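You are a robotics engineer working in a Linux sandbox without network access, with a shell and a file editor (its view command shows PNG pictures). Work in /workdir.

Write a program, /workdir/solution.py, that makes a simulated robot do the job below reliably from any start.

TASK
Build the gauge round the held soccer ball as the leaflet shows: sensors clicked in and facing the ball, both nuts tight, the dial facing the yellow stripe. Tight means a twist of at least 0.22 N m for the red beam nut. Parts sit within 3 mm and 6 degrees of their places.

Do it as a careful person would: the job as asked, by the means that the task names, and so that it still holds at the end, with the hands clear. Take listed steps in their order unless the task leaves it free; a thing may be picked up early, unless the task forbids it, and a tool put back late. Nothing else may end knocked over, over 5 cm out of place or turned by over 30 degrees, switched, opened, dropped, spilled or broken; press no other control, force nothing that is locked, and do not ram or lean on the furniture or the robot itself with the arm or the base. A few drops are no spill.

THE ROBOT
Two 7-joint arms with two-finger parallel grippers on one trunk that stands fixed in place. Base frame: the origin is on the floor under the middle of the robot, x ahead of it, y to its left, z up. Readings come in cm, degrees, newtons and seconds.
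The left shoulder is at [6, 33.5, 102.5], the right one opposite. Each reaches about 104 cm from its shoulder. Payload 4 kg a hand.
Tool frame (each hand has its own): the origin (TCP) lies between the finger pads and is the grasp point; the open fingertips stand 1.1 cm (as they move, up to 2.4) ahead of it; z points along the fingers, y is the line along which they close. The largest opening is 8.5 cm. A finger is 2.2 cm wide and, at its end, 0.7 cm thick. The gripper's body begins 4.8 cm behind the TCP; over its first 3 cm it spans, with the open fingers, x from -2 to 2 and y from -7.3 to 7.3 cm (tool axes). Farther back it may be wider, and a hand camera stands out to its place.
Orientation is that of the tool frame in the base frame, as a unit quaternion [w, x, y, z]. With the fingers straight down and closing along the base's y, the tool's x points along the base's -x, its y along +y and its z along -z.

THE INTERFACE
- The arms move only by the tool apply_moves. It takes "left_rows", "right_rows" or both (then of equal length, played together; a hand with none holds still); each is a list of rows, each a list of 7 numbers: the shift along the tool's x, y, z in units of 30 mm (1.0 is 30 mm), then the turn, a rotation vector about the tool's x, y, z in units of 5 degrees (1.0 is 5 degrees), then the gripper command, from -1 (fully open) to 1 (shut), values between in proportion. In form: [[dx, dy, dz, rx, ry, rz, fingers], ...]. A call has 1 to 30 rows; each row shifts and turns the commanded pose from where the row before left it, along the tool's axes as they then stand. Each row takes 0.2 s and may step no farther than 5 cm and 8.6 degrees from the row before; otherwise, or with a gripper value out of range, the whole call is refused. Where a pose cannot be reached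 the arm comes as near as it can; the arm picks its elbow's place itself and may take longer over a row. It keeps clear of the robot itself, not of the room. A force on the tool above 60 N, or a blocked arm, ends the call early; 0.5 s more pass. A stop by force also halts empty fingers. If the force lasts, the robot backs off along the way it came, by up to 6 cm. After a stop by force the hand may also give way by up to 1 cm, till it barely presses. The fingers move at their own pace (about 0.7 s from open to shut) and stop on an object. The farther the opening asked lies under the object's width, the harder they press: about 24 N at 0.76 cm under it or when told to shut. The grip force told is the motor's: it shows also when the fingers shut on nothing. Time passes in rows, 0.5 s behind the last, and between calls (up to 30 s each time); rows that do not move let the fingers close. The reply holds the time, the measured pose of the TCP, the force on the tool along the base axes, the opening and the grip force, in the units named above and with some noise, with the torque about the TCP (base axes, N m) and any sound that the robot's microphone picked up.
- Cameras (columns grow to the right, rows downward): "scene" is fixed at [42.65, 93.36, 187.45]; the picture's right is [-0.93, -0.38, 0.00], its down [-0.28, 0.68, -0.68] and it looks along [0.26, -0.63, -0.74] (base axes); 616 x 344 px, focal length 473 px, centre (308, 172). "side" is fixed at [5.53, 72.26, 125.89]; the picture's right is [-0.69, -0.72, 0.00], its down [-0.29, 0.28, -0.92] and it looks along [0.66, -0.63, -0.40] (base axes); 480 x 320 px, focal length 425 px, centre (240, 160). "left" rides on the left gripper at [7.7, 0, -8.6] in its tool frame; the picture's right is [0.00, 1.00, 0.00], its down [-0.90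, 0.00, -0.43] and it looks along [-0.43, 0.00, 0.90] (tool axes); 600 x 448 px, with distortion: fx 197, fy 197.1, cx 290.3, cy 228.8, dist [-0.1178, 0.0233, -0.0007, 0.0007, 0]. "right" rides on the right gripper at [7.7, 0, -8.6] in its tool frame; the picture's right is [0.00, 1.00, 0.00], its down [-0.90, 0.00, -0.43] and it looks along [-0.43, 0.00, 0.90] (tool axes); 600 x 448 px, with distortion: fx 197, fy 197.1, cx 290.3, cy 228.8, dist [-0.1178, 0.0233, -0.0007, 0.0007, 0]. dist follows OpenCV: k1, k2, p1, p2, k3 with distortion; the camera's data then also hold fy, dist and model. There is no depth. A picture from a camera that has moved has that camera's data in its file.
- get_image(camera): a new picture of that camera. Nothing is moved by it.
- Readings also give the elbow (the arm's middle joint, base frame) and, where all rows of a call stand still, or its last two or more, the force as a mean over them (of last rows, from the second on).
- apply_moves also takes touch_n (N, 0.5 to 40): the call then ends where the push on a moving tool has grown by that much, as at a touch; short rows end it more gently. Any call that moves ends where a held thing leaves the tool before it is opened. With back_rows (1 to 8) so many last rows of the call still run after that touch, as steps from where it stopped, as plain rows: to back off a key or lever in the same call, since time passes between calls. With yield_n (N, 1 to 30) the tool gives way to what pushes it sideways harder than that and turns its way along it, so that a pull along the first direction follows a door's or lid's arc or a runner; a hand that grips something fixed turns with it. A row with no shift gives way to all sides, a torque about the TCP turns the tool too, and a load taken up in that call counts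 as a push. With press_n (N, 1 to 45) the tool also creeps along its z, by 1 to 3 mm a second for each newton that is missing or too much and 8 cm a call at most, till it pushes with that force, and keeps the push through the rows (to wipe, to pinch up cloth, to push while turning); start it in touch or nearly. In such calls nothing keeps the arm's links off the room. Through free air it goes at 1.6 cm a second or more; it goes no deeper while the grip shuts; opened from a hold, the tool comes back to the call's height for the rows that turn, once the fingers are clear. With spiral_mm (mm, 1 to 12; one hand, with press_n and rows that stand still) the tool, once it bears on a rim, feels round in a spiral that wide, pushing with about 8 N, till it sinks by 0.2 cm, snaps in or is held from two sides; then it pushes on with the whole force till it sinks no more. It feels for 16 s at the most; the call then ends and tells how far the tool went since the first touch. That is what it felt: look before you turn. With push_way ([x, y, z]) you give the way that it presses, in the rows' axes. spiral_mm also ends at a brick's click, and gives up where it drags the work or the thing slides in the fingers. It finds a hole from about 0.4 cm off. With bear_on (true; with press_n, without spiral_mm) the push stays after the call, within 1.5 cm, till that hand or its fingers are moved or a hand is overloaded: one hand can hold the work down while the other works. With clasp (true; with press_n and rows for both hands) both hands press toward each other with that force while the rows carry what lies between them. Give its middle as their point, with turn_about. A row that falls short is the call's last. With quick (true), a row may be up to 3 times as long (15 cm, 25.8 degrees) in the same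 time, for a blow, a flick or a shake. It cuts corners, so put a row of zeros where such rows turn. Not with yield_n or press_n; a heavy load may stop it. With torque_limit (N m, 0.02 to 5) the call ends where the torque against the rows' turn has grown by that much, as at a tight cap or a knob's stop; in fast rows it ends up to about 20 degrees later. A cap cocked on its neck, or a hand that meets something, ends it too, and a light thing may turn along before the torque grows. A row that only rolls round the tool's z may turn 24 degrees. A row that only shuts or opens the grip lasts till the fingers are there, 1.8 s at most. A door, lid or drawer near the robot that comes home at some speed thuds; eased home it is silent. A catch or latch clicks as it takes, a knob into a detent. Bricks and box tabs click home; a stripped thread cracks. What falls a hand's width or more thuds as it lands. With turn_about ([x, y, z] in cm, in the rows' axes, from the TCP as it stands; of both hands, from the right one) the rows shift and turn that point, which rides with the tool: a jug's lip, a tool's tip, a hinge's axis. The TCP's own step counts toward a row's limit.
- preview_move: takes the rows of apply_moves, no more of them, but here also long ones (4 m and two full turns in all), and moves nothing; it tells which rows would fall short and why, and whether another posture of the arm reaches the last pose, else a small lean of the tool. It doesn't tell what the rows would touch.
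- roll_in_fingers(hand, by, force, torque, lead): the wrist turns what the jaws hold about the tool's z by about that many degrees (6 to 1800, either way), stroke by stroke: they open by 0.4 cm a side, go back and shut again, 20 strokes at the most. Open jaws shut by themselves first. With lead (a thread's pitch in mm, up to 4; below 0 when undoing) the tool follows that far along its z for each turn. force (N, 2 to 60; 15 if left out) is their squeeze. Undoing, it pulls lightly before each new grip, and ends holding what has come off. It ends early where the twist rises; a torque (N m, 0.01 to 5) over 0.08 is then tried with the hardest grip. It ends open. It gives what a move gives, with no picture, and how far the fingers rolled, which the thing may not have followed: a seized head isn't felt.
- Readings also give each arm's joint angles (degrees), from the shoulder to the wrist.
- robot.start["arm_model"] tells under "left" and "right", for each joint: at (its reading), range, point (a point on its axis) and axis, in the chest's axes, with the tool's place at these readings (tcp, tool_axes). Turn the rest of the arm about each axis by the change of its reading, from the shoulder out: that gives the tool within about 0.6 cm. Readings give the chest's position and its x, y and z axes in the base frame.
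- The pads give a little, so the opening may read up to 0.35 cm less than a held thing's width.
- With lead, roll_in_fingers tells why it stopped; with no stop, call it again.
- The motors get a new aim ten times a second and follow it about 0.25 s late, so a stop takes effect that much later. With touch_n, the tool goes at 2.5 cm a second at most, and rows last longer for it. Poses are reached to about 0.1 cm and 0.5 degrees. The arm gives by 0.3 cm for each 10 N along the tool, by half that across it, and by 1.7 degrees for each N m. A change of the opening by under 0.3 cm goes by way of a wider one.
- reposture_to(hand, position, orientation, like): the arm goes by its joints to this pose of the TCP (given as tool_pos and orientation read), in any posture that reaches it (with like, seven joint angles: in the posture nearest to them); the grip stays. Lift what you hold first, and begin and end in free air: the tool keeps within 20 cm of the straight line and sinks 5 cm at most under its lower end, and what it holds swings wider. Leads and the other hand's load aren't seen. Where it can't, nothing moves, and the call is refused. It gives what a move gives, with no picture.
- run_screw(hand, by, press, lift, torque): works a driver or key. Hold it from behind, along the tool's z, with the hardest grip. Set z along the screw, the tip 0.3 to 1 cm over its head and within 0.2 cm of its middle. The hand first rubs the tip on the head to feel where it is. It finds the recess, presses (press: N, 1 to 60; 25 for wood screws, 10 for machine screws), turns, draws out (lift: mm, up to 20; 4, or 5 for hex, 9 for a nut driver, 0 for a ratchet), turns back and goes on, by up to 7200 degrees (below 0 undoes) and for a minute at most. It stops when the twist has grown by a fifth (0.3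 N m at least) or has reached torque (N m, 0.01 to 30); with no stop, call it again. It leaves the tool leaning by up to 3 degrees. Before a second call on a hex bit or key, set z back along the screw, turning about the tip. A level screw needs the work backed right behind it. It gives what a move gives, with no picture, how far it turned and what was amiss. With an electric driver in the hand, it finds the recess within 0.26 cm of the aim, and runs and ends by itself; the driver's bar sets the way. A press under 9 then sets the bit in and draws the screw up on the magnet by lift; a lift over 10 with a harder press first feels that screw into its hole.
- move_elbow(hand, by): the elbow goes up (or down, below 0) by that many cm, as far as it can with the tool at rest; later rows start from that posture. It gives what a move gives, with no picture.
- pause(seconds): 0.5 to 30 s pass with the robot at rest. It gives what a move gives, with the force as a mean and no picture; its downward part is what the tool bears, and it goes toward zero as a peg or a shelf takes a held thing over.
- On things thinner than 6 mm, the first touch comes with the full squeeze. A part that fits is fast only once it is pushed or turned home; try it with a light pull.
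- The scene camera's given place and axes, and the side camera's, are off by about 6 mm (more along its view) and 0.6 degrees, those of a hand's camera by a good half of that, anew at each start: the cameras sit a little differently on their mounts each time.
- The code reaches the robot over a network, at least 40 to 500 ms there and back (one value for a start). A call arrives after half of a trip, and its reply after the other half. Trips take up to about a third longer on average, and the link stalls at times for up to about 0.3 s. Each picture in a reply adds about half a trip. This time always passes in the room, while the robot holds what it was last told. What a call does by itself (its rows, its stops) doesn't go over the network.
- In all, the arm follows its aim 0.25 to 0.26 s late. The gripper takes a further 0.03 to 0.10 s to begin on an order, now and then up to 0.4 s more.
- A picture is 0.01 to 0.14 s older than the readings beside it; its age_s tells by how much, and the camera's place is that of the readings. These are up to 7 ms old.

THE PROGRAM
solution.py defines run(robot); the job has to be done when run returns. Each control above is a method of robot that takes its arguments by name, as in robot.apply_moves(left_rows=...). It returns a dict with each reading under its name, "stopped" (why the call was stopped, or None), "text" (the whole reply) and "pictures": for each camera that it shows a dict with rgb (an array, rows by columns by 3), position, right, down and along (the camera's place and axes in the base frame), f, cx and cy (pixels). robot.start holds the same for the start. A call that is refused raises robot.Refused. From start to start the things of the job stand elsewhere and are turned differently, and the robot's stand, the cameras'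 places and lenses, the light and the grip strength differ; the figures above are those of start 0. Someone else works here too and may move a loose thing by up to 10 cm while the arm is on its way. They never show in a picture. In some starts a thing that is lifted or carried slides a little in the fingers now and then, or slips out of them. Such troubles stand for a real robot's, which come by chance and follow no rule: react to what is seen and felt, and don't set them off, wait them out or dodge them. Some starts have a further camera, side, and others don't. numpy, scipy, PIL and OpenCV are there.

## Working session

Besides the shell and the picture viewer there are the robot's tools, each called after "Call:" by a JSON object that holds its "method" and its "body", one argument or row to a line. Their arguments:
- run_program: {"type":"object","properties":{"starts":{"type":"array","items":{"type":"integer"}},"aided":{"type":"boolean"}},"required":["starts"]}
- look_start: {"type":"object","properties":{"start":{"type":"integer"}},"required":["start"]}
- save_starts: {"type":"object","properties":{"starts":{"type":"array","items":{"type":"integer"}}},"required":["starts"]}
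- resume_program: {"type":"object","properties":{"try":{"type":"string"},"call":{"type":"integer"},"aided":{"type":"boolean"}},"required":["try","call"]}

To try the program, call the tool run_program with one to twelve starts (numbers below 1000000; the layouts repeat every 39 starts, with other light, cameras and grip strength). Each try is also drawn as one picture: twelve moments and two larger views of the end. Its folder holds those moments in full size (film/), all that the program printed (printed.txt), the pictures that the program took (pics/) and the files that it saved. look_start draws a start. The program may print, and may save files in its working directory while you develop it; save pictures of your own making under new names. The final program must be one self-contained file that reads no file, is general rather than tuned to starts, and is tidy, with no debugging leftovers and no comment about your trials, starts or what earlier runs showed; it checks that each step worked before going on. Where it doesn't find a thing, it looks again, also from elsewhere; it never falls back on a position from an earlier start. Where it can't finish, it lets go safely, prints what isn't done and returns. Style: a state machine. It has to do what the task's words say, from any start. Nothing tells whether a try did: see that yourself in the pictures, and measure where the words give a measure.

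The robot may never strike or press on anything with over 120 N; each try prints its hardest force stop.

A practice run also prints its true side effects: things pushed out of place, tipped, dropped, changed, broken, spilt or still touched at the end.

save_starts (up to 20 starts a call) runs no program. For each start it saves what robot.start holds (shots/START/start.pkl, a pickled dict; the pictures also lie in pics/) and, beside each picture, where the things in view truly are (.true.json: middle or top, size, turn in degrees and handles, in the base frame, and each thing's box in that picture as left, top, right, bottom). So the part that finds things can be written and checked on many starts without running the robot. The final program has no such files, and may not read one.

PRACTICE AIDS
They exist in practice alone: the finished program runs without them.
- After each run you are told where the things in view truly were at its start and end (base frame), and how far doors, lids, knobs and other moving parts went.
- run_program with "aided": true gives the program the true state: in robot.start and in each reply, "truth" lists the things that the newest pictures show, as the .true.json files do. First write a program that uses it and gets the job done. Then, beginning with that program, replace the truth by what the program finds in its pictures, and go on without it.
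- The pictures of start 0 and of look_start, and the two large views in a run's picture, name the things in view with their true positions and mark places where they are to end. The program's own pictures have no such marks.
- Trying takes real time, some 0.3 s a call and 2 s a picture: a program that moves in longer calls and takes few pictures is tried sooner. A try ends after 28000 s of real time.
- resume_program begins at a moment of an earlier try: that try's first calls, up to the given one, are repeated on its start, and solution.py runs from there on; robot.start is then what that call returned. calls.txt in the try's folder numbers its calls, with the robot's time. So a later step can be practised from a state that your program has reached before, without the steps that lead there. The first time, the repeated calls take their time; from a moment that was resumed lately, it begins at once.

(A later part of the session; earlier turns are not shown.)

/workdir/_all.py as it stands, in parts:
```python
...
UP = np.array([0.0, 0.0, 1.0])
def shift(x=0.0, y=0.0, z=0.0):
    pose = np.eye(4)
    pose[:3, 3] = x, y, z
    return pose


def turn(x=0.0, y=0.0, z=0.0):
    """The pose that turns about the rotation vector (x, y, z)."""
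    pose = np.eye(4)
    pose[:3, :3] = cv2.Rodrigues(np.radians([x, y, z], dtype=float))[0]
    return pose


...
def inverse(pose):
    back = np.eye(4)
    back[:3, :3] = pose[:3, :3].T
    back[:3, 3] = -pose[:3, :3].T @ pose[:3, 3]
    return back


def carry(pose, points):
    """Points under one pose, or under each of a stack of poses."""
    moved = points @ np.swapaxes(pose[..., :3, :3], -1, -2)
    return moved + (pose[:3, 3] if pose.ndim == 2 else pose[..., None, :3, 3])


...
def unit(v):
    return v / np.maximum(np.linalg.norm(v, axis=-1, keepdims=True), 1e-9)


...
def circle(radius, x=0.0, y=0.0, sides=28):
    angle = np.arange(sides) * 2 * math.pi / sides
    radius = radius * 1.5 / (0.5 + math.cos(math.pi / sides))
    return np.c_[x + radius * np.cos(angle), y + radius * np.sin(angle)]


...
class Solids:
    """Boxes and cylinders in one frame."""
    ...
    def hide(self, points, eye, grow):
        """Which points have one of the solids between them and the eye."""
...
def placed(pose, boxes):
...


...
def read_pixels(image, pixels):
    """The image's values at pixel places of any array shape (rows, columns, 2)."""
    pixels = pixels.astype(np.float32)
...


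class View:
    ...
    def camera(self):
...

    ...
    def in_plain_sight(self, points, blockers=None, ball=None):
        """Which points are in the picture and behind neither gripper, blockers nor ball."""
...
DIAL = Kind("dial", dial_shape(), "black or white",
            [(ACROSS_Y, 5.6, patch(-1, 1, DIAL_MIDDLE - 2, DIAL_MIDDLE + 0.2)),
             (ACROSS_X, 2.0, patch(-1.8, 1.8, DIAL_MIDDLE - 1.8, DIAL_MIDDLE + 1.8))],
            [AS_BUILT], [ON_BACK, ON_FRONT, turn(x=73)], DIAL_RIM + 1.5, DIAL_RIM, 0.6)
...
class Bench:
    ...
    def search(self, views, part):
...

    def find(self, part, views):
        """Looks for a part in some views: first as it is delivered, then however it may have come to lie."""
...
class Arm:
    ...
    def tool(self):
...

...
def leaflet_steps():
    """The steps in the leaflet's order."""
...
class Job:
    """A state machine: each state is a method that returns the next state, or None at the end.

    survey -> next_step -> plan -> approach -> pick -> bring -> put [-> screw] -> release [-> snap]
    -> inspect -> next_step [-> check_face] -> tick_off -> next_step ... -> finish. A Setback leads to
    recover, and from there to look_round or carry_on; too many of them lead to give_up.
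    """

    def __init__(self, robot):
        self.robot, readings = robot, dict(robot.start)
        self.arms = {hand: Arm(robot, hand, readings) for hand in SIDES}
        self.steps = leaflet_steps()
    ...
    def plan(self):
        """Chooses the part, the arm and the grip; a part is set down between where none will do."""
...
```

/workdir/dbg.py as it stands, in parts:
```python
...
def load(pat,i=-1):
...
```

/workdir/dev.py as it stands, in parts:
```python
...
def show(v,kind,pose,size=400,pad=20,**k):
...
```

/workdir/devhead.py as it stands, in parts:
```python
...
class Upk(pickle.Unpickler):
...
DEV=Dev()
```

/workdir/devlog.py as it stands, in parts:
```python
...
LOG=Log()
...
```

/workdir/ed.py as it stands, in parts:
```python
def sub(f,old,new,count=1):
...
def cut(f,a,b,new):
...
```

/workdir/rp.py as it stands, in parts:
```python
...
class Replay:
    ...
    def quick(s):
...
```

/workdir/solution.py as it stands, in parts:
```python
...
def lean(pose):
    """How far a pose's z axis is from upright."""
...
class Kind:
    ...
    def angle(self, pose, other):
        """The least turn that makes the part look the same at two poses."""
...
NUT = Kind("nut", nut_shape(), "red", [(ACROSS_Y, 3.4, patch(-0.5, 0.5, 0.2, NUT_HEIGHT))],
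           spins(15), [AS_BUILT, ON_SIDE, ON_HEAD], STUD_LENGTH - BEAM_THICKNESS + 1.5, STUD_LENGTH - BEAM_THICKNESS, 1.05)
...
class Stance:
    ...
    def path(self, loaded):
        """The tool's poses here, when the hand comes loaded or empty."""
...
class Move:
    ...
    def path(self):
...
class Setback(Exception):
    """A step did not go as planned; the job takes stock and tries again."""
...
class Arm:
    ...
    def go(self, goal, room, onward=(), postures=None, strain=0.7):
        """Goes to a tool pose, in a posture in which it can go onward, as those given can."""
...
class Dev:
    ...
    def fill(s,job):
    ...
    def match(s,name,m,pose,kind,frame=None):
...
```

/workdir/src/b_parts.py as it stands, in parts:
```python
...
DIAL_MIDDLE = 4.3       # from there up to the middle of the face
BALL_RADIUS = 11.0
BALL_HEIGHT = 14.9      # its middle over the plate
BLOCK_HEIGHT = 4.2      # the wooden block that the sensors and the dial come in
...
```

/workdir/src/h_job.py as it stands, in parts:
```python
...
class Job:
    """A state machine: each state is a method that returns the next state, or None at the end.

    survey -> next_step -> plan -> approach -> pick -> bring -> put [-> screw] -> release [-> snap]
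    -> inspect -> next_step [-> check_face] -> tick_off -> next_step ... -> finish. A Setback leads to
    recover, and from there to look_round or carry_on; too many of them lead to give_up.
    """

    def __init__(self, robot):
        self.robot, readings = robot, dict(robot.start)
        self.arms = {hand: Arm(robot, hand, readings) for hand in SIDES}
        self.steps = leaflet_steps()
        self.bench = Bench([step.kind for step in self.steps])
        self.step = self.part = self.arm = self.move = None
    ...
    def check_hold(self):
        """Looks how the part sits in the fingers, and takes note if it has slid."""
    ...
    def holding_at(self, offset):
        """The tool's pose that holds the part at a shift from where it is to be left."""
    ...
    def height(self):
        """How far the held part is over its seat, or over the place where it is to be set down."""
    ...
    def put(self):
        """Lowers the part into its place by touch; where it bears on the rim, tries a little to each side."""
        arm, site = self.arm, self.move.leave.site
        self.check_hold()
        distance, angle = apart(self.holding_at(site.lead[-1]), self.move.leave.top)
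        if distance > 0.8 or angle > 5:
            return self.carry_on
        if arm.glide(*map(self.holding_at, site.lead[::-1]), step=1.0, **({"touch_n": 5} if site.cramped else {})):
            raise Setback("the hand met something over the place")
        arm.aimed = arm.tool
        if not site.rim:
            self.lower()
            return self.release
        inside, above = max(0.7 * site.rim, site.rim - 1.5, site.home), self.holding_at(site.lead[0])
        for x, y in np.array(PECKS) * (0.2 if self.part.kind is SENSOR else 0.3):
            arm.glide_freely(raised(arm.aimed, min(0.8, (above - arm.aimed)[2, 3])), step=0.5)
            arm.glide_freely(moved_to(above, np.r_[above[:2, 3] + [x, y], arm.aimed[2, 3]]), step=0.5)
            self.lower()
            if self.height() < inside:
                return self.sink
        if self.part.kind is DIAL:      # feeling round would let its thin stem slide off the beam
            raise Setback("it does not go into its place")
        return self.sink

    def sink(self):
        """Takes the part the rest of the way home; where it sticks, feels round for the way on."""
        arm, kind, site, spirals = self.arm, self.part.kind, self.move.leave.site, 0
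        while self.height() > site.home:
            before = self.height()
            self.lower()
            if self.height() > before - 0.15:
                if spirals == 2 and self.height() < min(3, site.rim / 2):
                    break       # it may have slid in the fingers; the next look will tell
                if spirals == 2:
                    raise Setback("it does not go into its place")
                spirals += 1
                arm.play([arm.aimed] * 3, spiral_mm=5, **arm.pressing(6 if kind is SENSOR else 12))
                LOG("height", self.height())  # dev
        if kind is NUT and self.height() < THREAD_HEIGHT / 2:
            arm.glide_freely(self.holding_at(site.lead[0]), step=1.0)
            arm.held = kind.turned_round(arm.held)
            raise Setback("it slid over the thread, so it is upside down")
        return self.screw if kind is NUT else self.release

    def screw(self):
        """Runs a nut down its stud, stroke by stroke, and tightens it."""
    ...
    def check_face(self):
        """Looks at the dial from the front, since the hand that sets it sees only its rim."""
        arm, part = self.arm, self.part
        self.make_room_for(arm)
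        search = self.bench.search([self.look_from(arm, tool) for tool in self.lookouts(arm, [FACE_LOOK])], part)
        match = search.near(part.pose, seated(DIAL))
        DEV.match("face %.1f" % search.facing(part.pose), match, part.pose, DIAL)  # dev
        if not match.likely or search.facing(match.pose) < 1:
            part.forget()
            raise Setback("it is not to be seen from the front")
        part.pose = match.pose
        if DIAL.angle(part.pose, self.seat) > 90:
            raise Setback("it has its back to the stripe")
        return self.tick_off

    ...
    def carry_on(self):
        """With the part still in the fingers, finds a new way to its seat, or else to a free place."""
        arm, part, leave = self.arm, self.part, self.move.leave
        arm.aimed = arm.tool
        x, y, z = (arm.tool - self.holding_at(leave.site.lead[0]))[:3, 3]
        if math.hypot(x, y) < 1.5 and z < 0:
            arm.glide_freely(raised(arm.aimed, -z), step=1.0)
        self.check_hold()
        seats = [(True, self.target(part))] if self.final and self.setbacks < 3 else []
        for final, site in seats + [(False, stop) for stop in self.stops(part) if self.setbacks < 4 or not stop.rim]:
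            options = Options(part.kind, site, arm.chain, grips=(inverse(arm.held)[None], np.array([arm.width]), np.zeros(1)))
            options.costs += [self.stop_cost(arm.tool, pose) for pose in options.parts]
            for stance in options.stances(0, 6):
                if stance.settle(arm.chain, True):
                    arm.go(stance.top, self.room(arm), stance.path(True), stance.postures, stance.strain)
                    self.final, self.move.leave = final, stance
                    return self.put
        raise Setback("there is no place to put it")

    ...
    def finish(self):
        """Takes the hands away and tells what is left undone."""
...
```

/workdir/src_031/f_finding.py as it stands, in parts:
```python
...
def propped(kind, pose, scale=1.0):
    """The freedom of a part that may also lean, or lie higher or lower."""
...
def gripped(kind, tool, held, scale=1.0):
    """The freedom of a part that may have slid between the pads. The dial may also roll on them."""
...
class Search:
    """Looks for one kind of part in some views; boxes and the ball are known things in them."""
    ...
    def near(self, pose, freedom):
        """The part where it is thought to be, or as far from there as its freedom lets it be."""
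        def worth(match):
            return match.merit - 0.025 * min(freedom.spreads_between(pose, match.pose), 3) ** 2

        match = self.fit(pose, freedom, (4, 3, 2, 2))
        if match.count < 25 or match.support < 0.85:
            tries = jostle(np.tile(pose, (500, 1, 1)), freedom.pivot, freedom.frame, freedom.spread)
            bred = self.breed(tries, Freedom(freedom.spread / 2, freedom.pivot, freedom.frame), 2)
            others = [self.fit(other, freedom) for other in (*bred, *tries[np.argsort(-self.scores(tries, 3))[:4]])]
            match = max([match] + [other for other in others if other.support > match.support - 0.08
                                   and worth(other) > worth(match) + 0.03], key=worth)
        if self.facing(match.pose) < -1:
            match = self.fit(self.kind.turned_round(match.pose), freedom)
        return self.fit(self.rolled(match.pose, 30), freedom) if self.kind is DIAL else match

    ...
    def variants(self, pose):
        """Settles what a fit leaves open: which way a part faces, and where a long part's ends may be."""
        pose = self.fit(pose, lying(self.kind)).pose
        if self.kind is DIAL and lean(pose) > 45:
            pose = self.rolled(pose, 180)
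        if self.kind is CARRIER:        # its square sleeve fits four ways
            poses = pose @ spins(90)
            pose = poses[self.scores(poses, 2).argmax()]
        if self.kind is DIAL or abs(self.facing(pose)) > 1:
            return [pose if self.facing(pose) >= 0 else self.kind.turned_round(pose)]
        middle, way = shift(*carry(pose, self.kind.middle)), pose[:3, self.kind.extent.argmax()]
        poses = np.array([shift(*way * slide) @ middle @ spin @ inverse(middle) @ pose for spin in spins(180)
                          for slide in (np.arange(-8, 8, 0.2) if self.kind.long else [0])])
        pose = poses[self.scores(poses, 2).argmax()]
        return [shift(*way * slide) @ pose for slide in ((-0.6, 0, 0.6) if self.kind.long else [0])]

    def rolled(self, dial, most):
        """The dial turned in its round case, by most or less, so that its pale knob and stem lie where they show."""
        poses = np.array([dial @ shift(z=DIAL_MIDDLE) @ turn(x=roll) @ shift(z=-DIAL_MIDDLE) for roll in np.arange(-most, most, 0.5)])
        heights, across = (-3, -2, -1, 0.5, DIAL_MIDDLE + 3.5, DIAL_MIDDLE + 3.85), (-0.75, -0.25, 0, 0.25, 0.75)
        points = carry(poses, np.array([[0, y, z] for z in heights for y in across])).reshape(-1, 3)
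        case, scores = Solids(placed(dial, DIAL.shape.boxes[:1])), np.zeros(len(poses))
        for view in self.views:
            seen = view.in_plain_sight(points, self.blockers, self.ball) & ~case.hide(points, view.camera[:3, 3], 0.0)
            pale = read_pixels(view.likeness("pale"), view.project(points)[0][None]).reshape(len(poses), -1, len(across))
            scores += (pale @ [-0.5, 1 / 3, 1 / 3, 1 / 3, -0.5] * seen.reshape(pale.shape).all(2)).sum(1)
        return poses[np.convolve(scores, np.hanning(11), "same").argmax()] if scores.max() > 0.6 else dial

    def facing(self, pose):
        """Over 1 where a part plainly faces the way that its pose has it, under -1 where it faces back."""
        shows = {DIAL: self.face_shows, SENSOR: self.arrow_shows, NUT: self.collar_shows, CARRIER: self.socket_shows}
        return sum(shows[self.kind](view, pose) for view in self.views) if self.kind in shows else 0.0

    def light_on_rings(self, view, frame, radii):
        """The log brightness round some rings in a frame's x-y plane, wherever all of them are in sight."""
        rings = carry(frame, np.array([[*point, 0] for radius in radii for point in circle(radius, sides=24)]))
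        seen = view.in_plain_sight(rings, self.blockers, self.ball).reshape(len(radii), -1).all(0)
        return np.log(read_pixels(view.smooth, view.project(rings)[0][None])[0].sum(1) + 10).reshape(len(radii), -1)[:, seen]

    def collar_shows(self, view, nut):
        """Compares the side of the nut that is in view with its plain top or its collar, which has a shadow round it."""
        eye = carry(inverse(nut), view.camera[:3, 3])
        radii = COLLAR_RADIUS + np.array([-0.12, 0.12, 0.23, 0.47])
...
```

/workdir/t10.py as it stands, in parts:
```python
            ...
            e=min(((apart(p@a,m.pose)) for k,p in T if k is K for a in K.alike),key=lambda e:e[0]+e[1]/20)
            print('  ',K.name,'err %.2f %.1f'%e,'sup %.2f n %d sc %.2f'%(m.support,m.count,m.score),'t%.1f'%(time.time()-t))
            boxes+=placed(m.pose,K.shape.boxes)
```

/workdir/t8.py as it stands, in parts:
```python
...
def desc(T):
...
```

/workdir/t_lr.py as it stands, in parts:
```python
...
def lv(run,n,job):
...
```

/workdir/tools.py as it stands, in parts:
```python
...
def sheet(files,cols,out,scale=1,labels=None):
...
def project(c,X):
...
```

View /workdir/o.png

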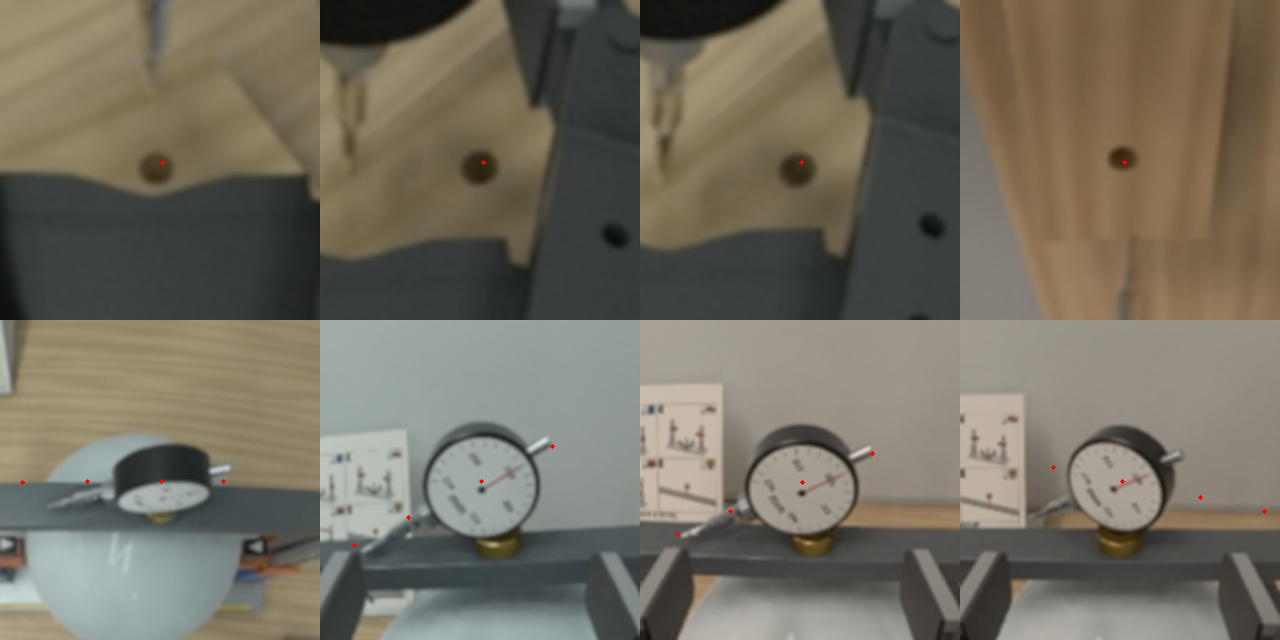

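```bash
cd /workdir; cat > e1.py <<'E'
from ed import *
cut('src/f_finding.py','    def rolled(self','    def facing(self','''    def rolled(self, dial, most):
        """The dial turned in its round case: as its red pointer shows, or else by most or less, as its knob and stem show."""
        rolls = np.arange(-180, 180, 0.5)
        poses = dial @ shift(z=DIAL_MIDDLE) @ np.array([turn(x=roll) for roll in rolls]) @ shift(z=-DIAL_MIDDLE)
        case, (pointer, rods) = Solids(placed(dial, DIAL.shape.boxes[:1])), np.zeros((2, len(poses)))

        def across(view, x, z, radius):
            """For each pose, the colours on a line across a rod and to either side, and whether they are in sight."""
            points = carry(poses, np.array([[x, y, z] for y in (-radius - 0.25, -radius / 2, 0, radius / 2, radius + 0.25)]))
            flat = points.reshape(-1, 3)
            seen = view.in_plain_sight(flat, self.blockers, self.ball) & ~case.hide(flat, view.camera[:3, 3], 0.0)
            return np.log(read_pixels(view.smooth, view.project(points)[0]) + 20), seen.reshape(len(poses), -1).all(1)

        for view in self.views:
            for z in np.arange(0.6, 2, 0.2):
                colours, seen = across(view, -1.05, DIAL_MIDDLE + z, 0.06)
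                pointer += seen * (colours @ [1, -0.5, -0.5] @ [-0.5, 1 / 3, 1 / 3, 1 / 3, -0.5])
            for z, radius in DIAL_RODS:
                colours, seen = across(view, 0, z, radius)
                unlike = np.linalg.norm(colours[:, :, None] - colours[:, None, ::4], axis=3)
                rods += seen * np.clip(unlike[:, 1:4].min(2).mean(1) - 0.3 * unlike[:, 0, 1], 0, 0.5)
        DEV.roll = pointer, rods  # dev
        scores = 3 * pointer + rods if pointer.max() > 0.25 else rods * (np.abs(rolls) <= most)
        return poses[np.convolve(scores, np.hanning(11), "same").argmax()] if scores.max() > 0.6 else dial

''')
sub('src/b_parts.py','''BALL_RADIUS = 11.0
''','''DIAL_RODS = [(-2.8, 0.2), (-1.7, 0.4), (-1, 0.4), (-0.3, 0.4), (0.5, 0.6), (7.6, 0.32), (7.95, 0.32)]    # height, radius
BALL_RADIUS = 11.0
''')
E
python3 e1.py; python3 build.py dev; cat > t_q.py <<'E'
from rp import *
import tools
from t_lr import lv
ims=[];labs=[]
def mark(v,P,lab):
    c=carry(P,2.3*UP); rad=int(197*7/np.linalg.norm(c-v.camera[:3,3])); sm=np.pad(v.smooth,((200,200),(200,200),(0,0)))
    x,y=v.project(np.array([c]))[0][0].astype(int); im=cv2.resize((255*(sm[y-rad+200:y+rad+200,x-rad+200:x+rad+200]/255)**.7).astype(np.uint8),(180,180),interpolation=cv2.INTER_CUBIC)
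    for q in (v.project(carry(P,np.array([[0,0,z] for z in (-3.9,8.5)])))[0]-[x-rad,y-rad]+.5)*90/rad: cv2.circle(im,(int(q[0]),int(q[1])),2,(0,255,0),-1)
    ims.append(im); labs.append(lab+' %.2f %.1f'%(DEV.roll[0].max(),DEV.roll[1].max()))
r=Replay('031_start116'); vs=r.quick(); b=r.bench
d=next(p for p in b.parts if p.kind is DIAL)
for s in leaflet_steps()[:-1]:
    p=next(p for p in b.parts if p.kind is s.kind and p.pose is None); p.pose=b.base@s.seat
seat=b.base@leaflet_steps()[-1].seat
for ns in ([1046,1049],[1053],[1076],[1088]):
    V=[r.view(n,7.4) for n in ns]; s=b.search(V,d); t=time.process_time(); m=s.near(seat,propped(DIAL,seat)); mark(V[0],m.pose,str(ns[0]))
for ns in ([786,789],[800,802],[832,834],[948,950],[998,1002],[1012,1022]):
    V=[r.view(n,7.4 if n<980 else 3.8) for n in ns]; d.pose=None; d.last_seen=np.zeros(3); b.find(d,V)
    if d.pose is not None: mark(V[1],d.pose,str(ns[1]))
    if ns[1] in (834,950):
        held=inverse(V[1].tool)@d.pose; v=r.view({834:840,950:955}[ns[1]],5.5); m=b.search([v],d).near(v.tool@held,gripped(DIAL,v.tool,held)); mark(v,m.pose,'held'); print(six(inverse(v.tool@held)@m.pose),m.support,m.score)
for run in sorted(glob.glob('/workdir/runs/030*')):
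    job=None
    for f in sorted(glob.glob(run+'/m????.pkl')):
        n=int(f[-8:-4]); tag=pickle.load(open(f.replace('/m','/p'),'rb'))['tag']
        if 'dial' not in tag: continue
        job=job or Upk(open(glob.glob(run+'/st_*plan.pkl')[0],'rb')).load()
        v=lv(run,n,job); P=pickle.load(open(f,'rb'))['pose']
        if abs(unit(carry(inverse(P),v.camera[:3,3])-4.3*UP)[0])<.3 or 'approach' in tag or 'inspect' in tag: continue
        mark(v,Search([v],DIAL,[],job.bench.ball).rolled(P,180),run[-2:]+':%d'%n)
print(len(ims)); tools.sheet(ims[:42],7,'o.png',labels=labs[:42])
E
export OPENBLAS_NUM_THREADS=1; timeout 400 python3 t_q.py | cut -c1-200
```

```text
[ 0.03 -0.57 -0.04][-5.4 -1.8  0.1] 0.8157894736842105 0.5297956699805875
[ 0.12 -0.25 -0.22][-1.8 -1.4  0.3] 0.9464285714285714 0.49052152276039124
36
```

View /workdir/o.png

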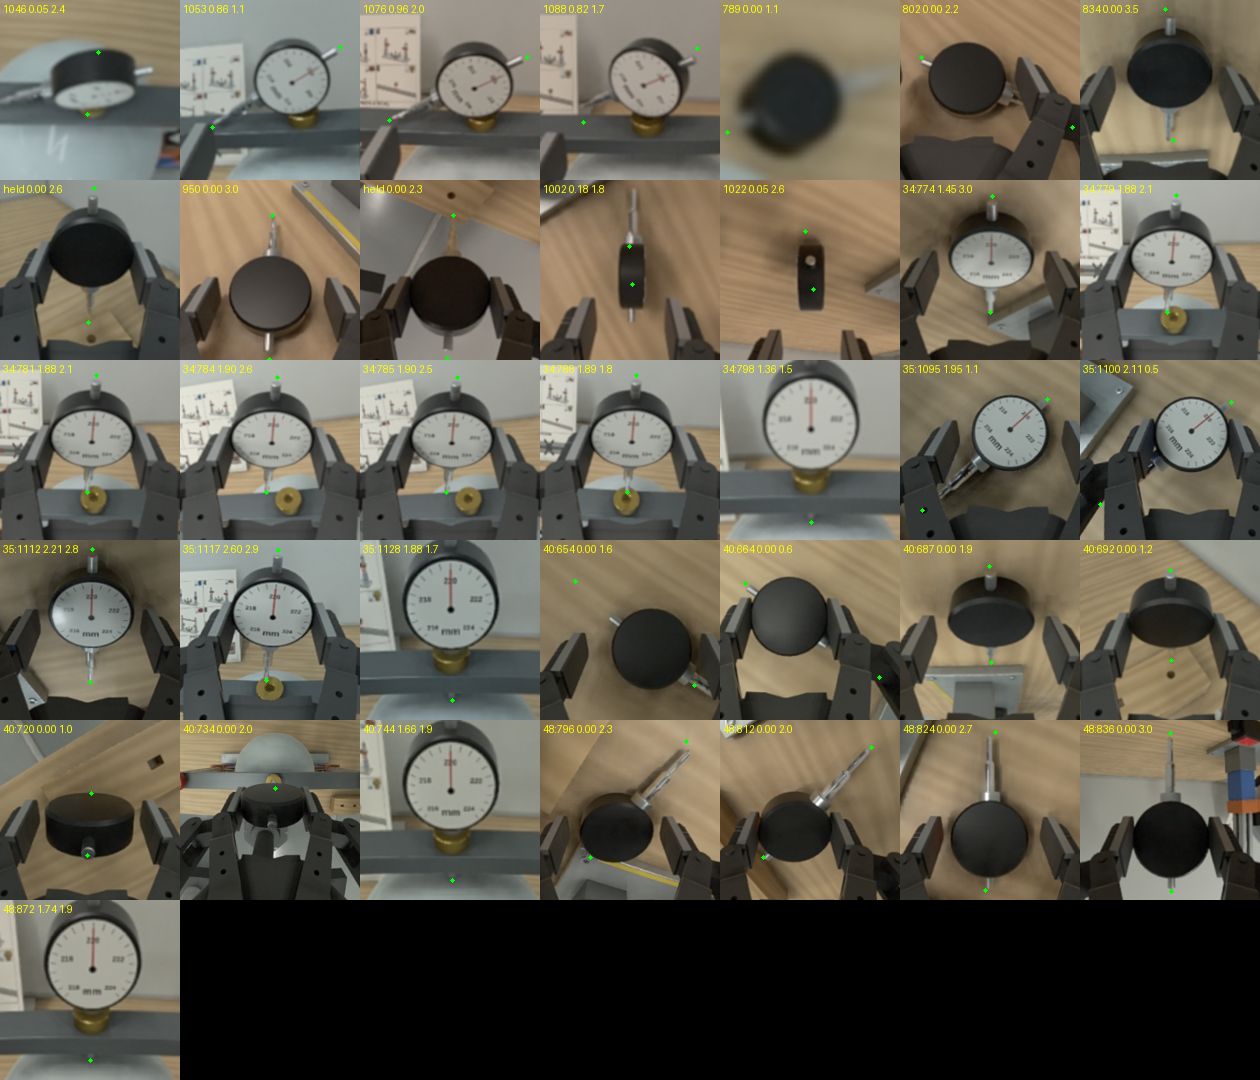

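```bash
cd /workdir; cat > e1.py <<'E'
from ed import *
cut('src/f_finding.py','    def rolled(self','    def facing(self','''    def rolled(self, dial, resting):
        """The dial turned in its round case, so that its red pointer, its knob and its stem lie where they show.

        A resting dial keeps its stem's slope. Another turns far only for its pointer, and not for views of its rim.
        """
        rolls = np.arange(-180, 180, 0.5)
        poses = dial @ shift(z=DIAL_MIDDLE) @ np.array([turn(x=roll) for roll in rolls]) @ shift(z=-DIAL_MIDDLE)
        case, (pointer, rods) = Solids(placed(dial, DIAL.shape.boxes[:1])), np.zeros((2, len(poses)))

        def across(view, point, radius, normal):
            """For each pose, the colours on a line across a rod and to either side, and whether they are in sight."""
            offsets = np.array([[-radius - 0.25], [-radius / 2], [0], [radius / 2], [radius + 0.25]])
            points = carry(poses, np.array([point])) + offsets * unit(np.cross(poses[:, :3, 2], normal))[:, None]
            flat = points.reshape(-1, 3)
            seen = view.in_plain_sight(flat, self.blockers, self.ball) & ~case.hide(flat, view.camera[:3, 3], 0.0)
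            return np.log(read_pixels(view.smooth, view.project(points)[0]) + 20), seen.reshape(len(poses), -1).all(1)

        for view in self.views:
            toward = unit(view.camera[:3, 3] - carry(dial, DIAL_MIDDLE * UP))
            if resting or abs(toward @ dial[:3, 0]) > 0.25:
                for z in np.arange(0.6, 2, 0.2):
                    colours, seen = across(view, (-1.05, 0, DIAL_MIDDLE + z), 0.06, dial[:3, 0])
                    pointer += seen * (colours @ [1, -0.5, -0.5] @ [-0.5, 1 / 3, 1 / 3, 1 / 3, -0.5])
                for z, radius in DIAL_RODS:
                    colours, seen = across(view, (0, 0, z), radius, toward)
                    unlike = np.linalg.norm(colours[:, :, None] - colours[:, None, ::4], axis=3)
                    rods += seen * np.clip(unlike[:, 1:4].min(2).mean(1) - 0.3 * unlike[:, 0, 1], 0, 0.5)
        DEV.roll = pointer, rods  # dev
        allowed = np.abs(poses[:, 2, 2] - dial[2, 2]) < 0.05 if resting else (np.abs(rolls) <= 30) | (pointer.max() > 0.4)
        scores = (3 * np.maximum(pointer, 0) + rods) * allowed
        return poses[np.convolve(scores, np.hanning(11), "same").argmax()] if scores.max() > 0.6 else dial

''')
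sub('src/f_finding.py','self.rolled(match.pose, 30)','self.rolled(match.pose, resting=False)')
sub('src/f_finding.py','self.rolled(pose, 180)','self.rolled(pose, resting=True)')
sub('src/h_job.py','''        inside, above = max(0.7 * site.rim, site.rim - 1.5, site.home), self.holding_at(site.lead[0])
''','''        inside = site.rim - 2 if self.part.kind is DIAL else max(0.7 * site.rim, site.rim - 1.5, site.home)
        above = self.holding_at(site.lead[0])
''')
sub('src/h_job.py','''        return self.screw if kind is NUT else self.release

''','''        return {NUT: self.screw, DIAL: self.check_stem}.get(kind, self.release)

    def check_stem(self):
        """Looks whether the dial has gone down into its hole, not beside it, before the fingers let go."""
        arm = self.arm
        self.check_hold()
        dial, hole = arm.tool @ arm.held, self.move.leave.part
        if np.linalg.norm((dial - hole)[:2, 3]) > 0.9 or self.height() > 1.5 or lean(dial) > 12:
            raise Setback("its stem is not in the hole")
        return self.release

''')
sub('src/h_job.py','''        x, y, z = (arm.tool - self.holding_at(leave.site.lead[0]))[:3, 3]
        if math.hypot(x, y) < 1.5 and z < 0:
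''','''        x, y, z = carry(arm.tool @ arm.held, part.kind.middle) - carry(leave.part, part.kind.middle) - leave.site.lead[0]
        if math.hypot(x, y) < (4 if part.kind is DIAL else 1.5) and z < 0:
''')
sub('src/h_job.py','put [-> screw] -> release [-> snap]\n    -> inspect','put [-> sink [-> screw or check_stem]]\n    -> release [-> snap] -> inspect')
sub('src/h_job.py','''-> next_step ... -> finish. A Setback leads to
    recover, and from there''','''-> next_step ... -> finish.
    A Setback leads to recover, and from there''')
sub('src/h_job.py','''        if DIAL.angle(part.pose, self.seat) > 90:
            raise Setback("it has its back to the stripe")
''','''        if DIAL.angle(part.pose, self.seat) > 20:
            raise Setback("it does not face the stripe")
''')
sub('src/h_job.py','"""Looks at the dial from the front, since the hand that sets it sees only its rim."""','"""Looks at the dial from the side of the stripe."""')
sub('t_q.py','rolled(P,180)','rolled(P,False)')
E
python3 e1.py; python3 build.py dev; export OPENBLAS_NUM_THREADS=1; sed -i 's/tools.sheet(ims\[:42\],7/ims=ims[:14]; tools.sheet(ims[:42],7/; s/030\*/030*34/' t_q.py; timeout 400 python3 t_q.py | cut -c1-200; cat > t_d.py <<'E'
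import sys,pickle,os,time,numpy as np
os.makedirs('/tmp/mv_start0',exist_ok=True); os.chdir('/tmp/mv_start0'); sys.path.insert(0,'/workdir')
import solution as S
from solution import *
S.LOG.f=open('/dev/null','w')
class R:
    class Refused(Exception): pass
for L in map(int,sys.argv[1:]):
    r=R(); r.start=pickle.load(open(f'/workdir/shots/{L}/start.pkl','rb')); job=Job(r); DEV.start=L; b=job.bench
    b.base=shift(71.83,-9.81,75.2); DEV.fill(job); b.leaflet=shift(98,25,74)
    for s in job.steps[:-1]:
        p=next(p for p in b.parts if p.kind is s.kind and not p.built); p.pose=b.base@s.seat; p.built=s.done=True
    job.step=job.steps[-1]; job.plan(); m=job.move
    print(L,job.final,job.arm.hand,'%.1f %.2f'%(m.cost,m.strain),desc(m.take.tool),desc(m.leave.tool),m.width,len(m.rows),m.postures[0].round())
E
timeout 300 python3 t_d.py 0 1 2 3 8 13 17 21 25 30 37 38
```

```text
[ 0.03 -0.57 -0.04][-5.4 -1.8  0.1] 0.8157894736842105 0.5297956699805875
[ 0.12 -0.25 -0.22][-1.8 -1.4  0.3] 0.9464285714285714 0.49052152276039124
19
0 True right 4.8 0.00 p[ 56.9 -49.9  82.2] yaw-4 pitch30 camdown p[ 71.5  -9.8 108.7] yaw0 pitch30 camdown 5.6 26 [ -1.  25.  34. 121. 106. -27.  90.]
1 True right 4.8 0.01 p[ 56.2 -49.3  82.2] yaw-3 pitch30 camdown p[ 71.5  -9.8 108.7] yaw0 pitch30 camdown 5.6 22 [ -0.  24.  34. 123. 105. -27.  93.]
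2 True right 5.0 0.02 p[ 56.  -54.7  82.2] yaw-4 pitch30 camdown p[ 71.5  -9.8 108.7] yaw0 pitch30 camdown 5.6 27 [-10.  27.  32. 119. 108. -31.  94.]
3 True right 4.8 0.02 p[ 57.8 -48.2  82.2] yaw6 pitch30 camdown p[ 71.5  -9.8 108.7] yaw0 pitch30 camdown 5.6 22 [ -4.  27.  32. 119. 109. -33.  97.]
8 True right 4.9 0.04 p[ 55.9 -48.6  82.2] yaw-10 pitch30 camdown p[ 71.5  -9.8 108.7] yaw0 pitch30 camdown 5.6 25 [ 22.  31.  60. 126.  96. -35.  89.]
13 True right 5.0 0.12 p[ 57.  -55.4  81.9] yaw-4 pitch40 camdown p[ 71.6  -9.8 108.4] yaw0 pitch40 camdown 5.6 29 [  8.  45.  70. 128.  77. -65. 121.]
17 True right 5.0 0.12 p[ 57.2 -55.1  81.9] yaw-7 pitch40 camdown p[ 71.6  -9.8 108.4] yaw0 pitch40 camdown 5.6 29 [ 11.  45.  71. 129.  75. -62. 119.]
21 True right 4.8 0.02 p[ 57.9 -49.6  82.2] yaw4 pitch30 camdown p[ 71.5  -9.8 108.7] yaw0 pitch30 camdown 5.6 24 [ -6.  27.  32. 118. 109. -33.  96.]
25 True right 4.9 0.03 p[ 56.1 -53.6  82.2] yaw-1 pitch30 camdown p[ 71.5  -9.8 108.7] yaw0 pitch30 camdown 5.6 26 [-10.  26.  32. 119. 109. -32.  96.]
30 True right 4.9 0.09 p[ 58.4 -53.3  81.9] yaw-4 pitch40 camdown p[ 71.6  -9.8 108.4] yaw0 pitch40 camdown 5.6 27 [  4.  36.  53. 128.  75. -48. 124.]
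37 True right 4.8 0.00 p[ 55.5 -48.   82.2] yaw-1 pitch30 camdown p[ 71.5  -9.8 108.7] yaw0 pitch30 camdown 5.6 22 [  1.  24.  35. 124. 104. -28.  95.]
38 True right 4.8 0.02 p[ 56.1 -49.5  82.2] yaw-5 pitch30 camdown p[ 71.5  -9.8 108.7] yaw0 pitch30 camdown 5.6 21 [  1.  24.  35. 123. 104. -26.  91.]
```

View /workdir/o.png

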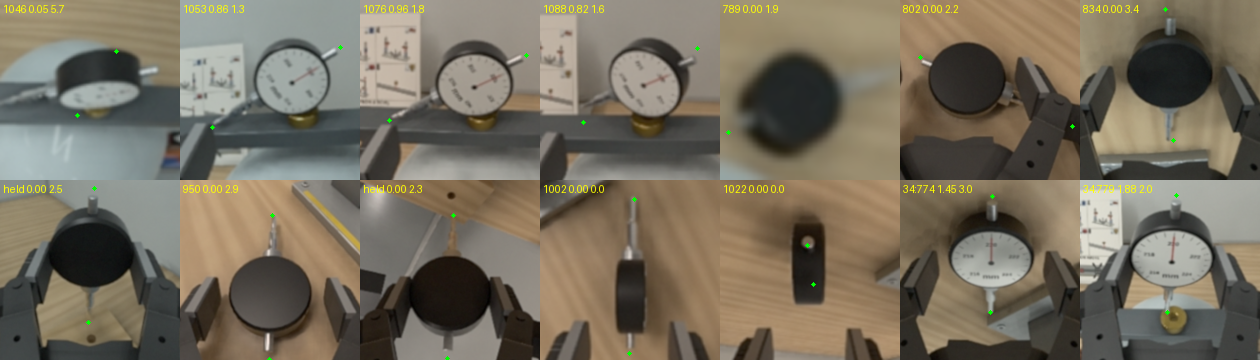

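```bash
cd /workdir && ls && wc -l src/*.py && ls runs | tail -20
```

```text
__pycache__
_all.py
ball.py
build.py
cal.py
dbg.py
dev.py
devhead.py
devlog.py
e1.py
e2.py
ed.py
ex1.py
exlib.py
f0.txt
f1.txt
f2.txt
fake.py
fk.sh
fr.sh
ik.pkl
lg.py
mount005.pkl
mount005b.pkl
noway.pkl
nutviews.pkl
o.png
o0.txt
o1.png
o1.txt
o2.png
pics
pv.py
q1.py
rp.py
rt.sh
runs
shots
slips.py
sm.py
sol_027.py
sol_031.py
solution.py
src
src_027
src_031
src_bak21
start0
sum26.sh
t1.py
t10.py
t11.py
t12.py
t13.py
t14.py
t15.py
t16.py
t17.py
t18.py
t19.py
t2.py
t20.py
t21.py
t22.py
t23.py
t24.py
t25.py
t26.py
t27.py
t28.py
t29.py
t3.py
t30.py
t31.py
t32.py
t33.py
t34.py
t35.py
t36.py
t37.py
t4.py
t5.py
t50.py
t51.py
t52.py
t53.py
t54.py
t55.py
t56.py
t6.py
t7.py
t8.py
t9.py
t_b.py
t_d.py
t_dial.py
t_face.py
t_hold.py
t_hold2.py
t_lr.py
t_mc.py
t_mv.py
t_q.py
t_rep.py
tools.py
v
v1.png
x2.py
x3.py
x4.py
x5.py
   233 src/a_geometry.py
   170 src/b_parts.py
   246 src/c_vision.py
   331 src/d_motion.py
   376 src/e_grips.py
   396 src/f_finding.py
   153 src/f_model.py
   266 src/g_arm.py
   684 src/h_job.py
  2855 total
030_start34
030_start35
030_start38
030_start39
030_start40
030_start41
030_start42
030_start43
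030_start46
030_start48
031_start110
031_start111
031_start112
031_start113
031_start114
031_start115
031_start116
031_start117
031_start118
031_start119
```

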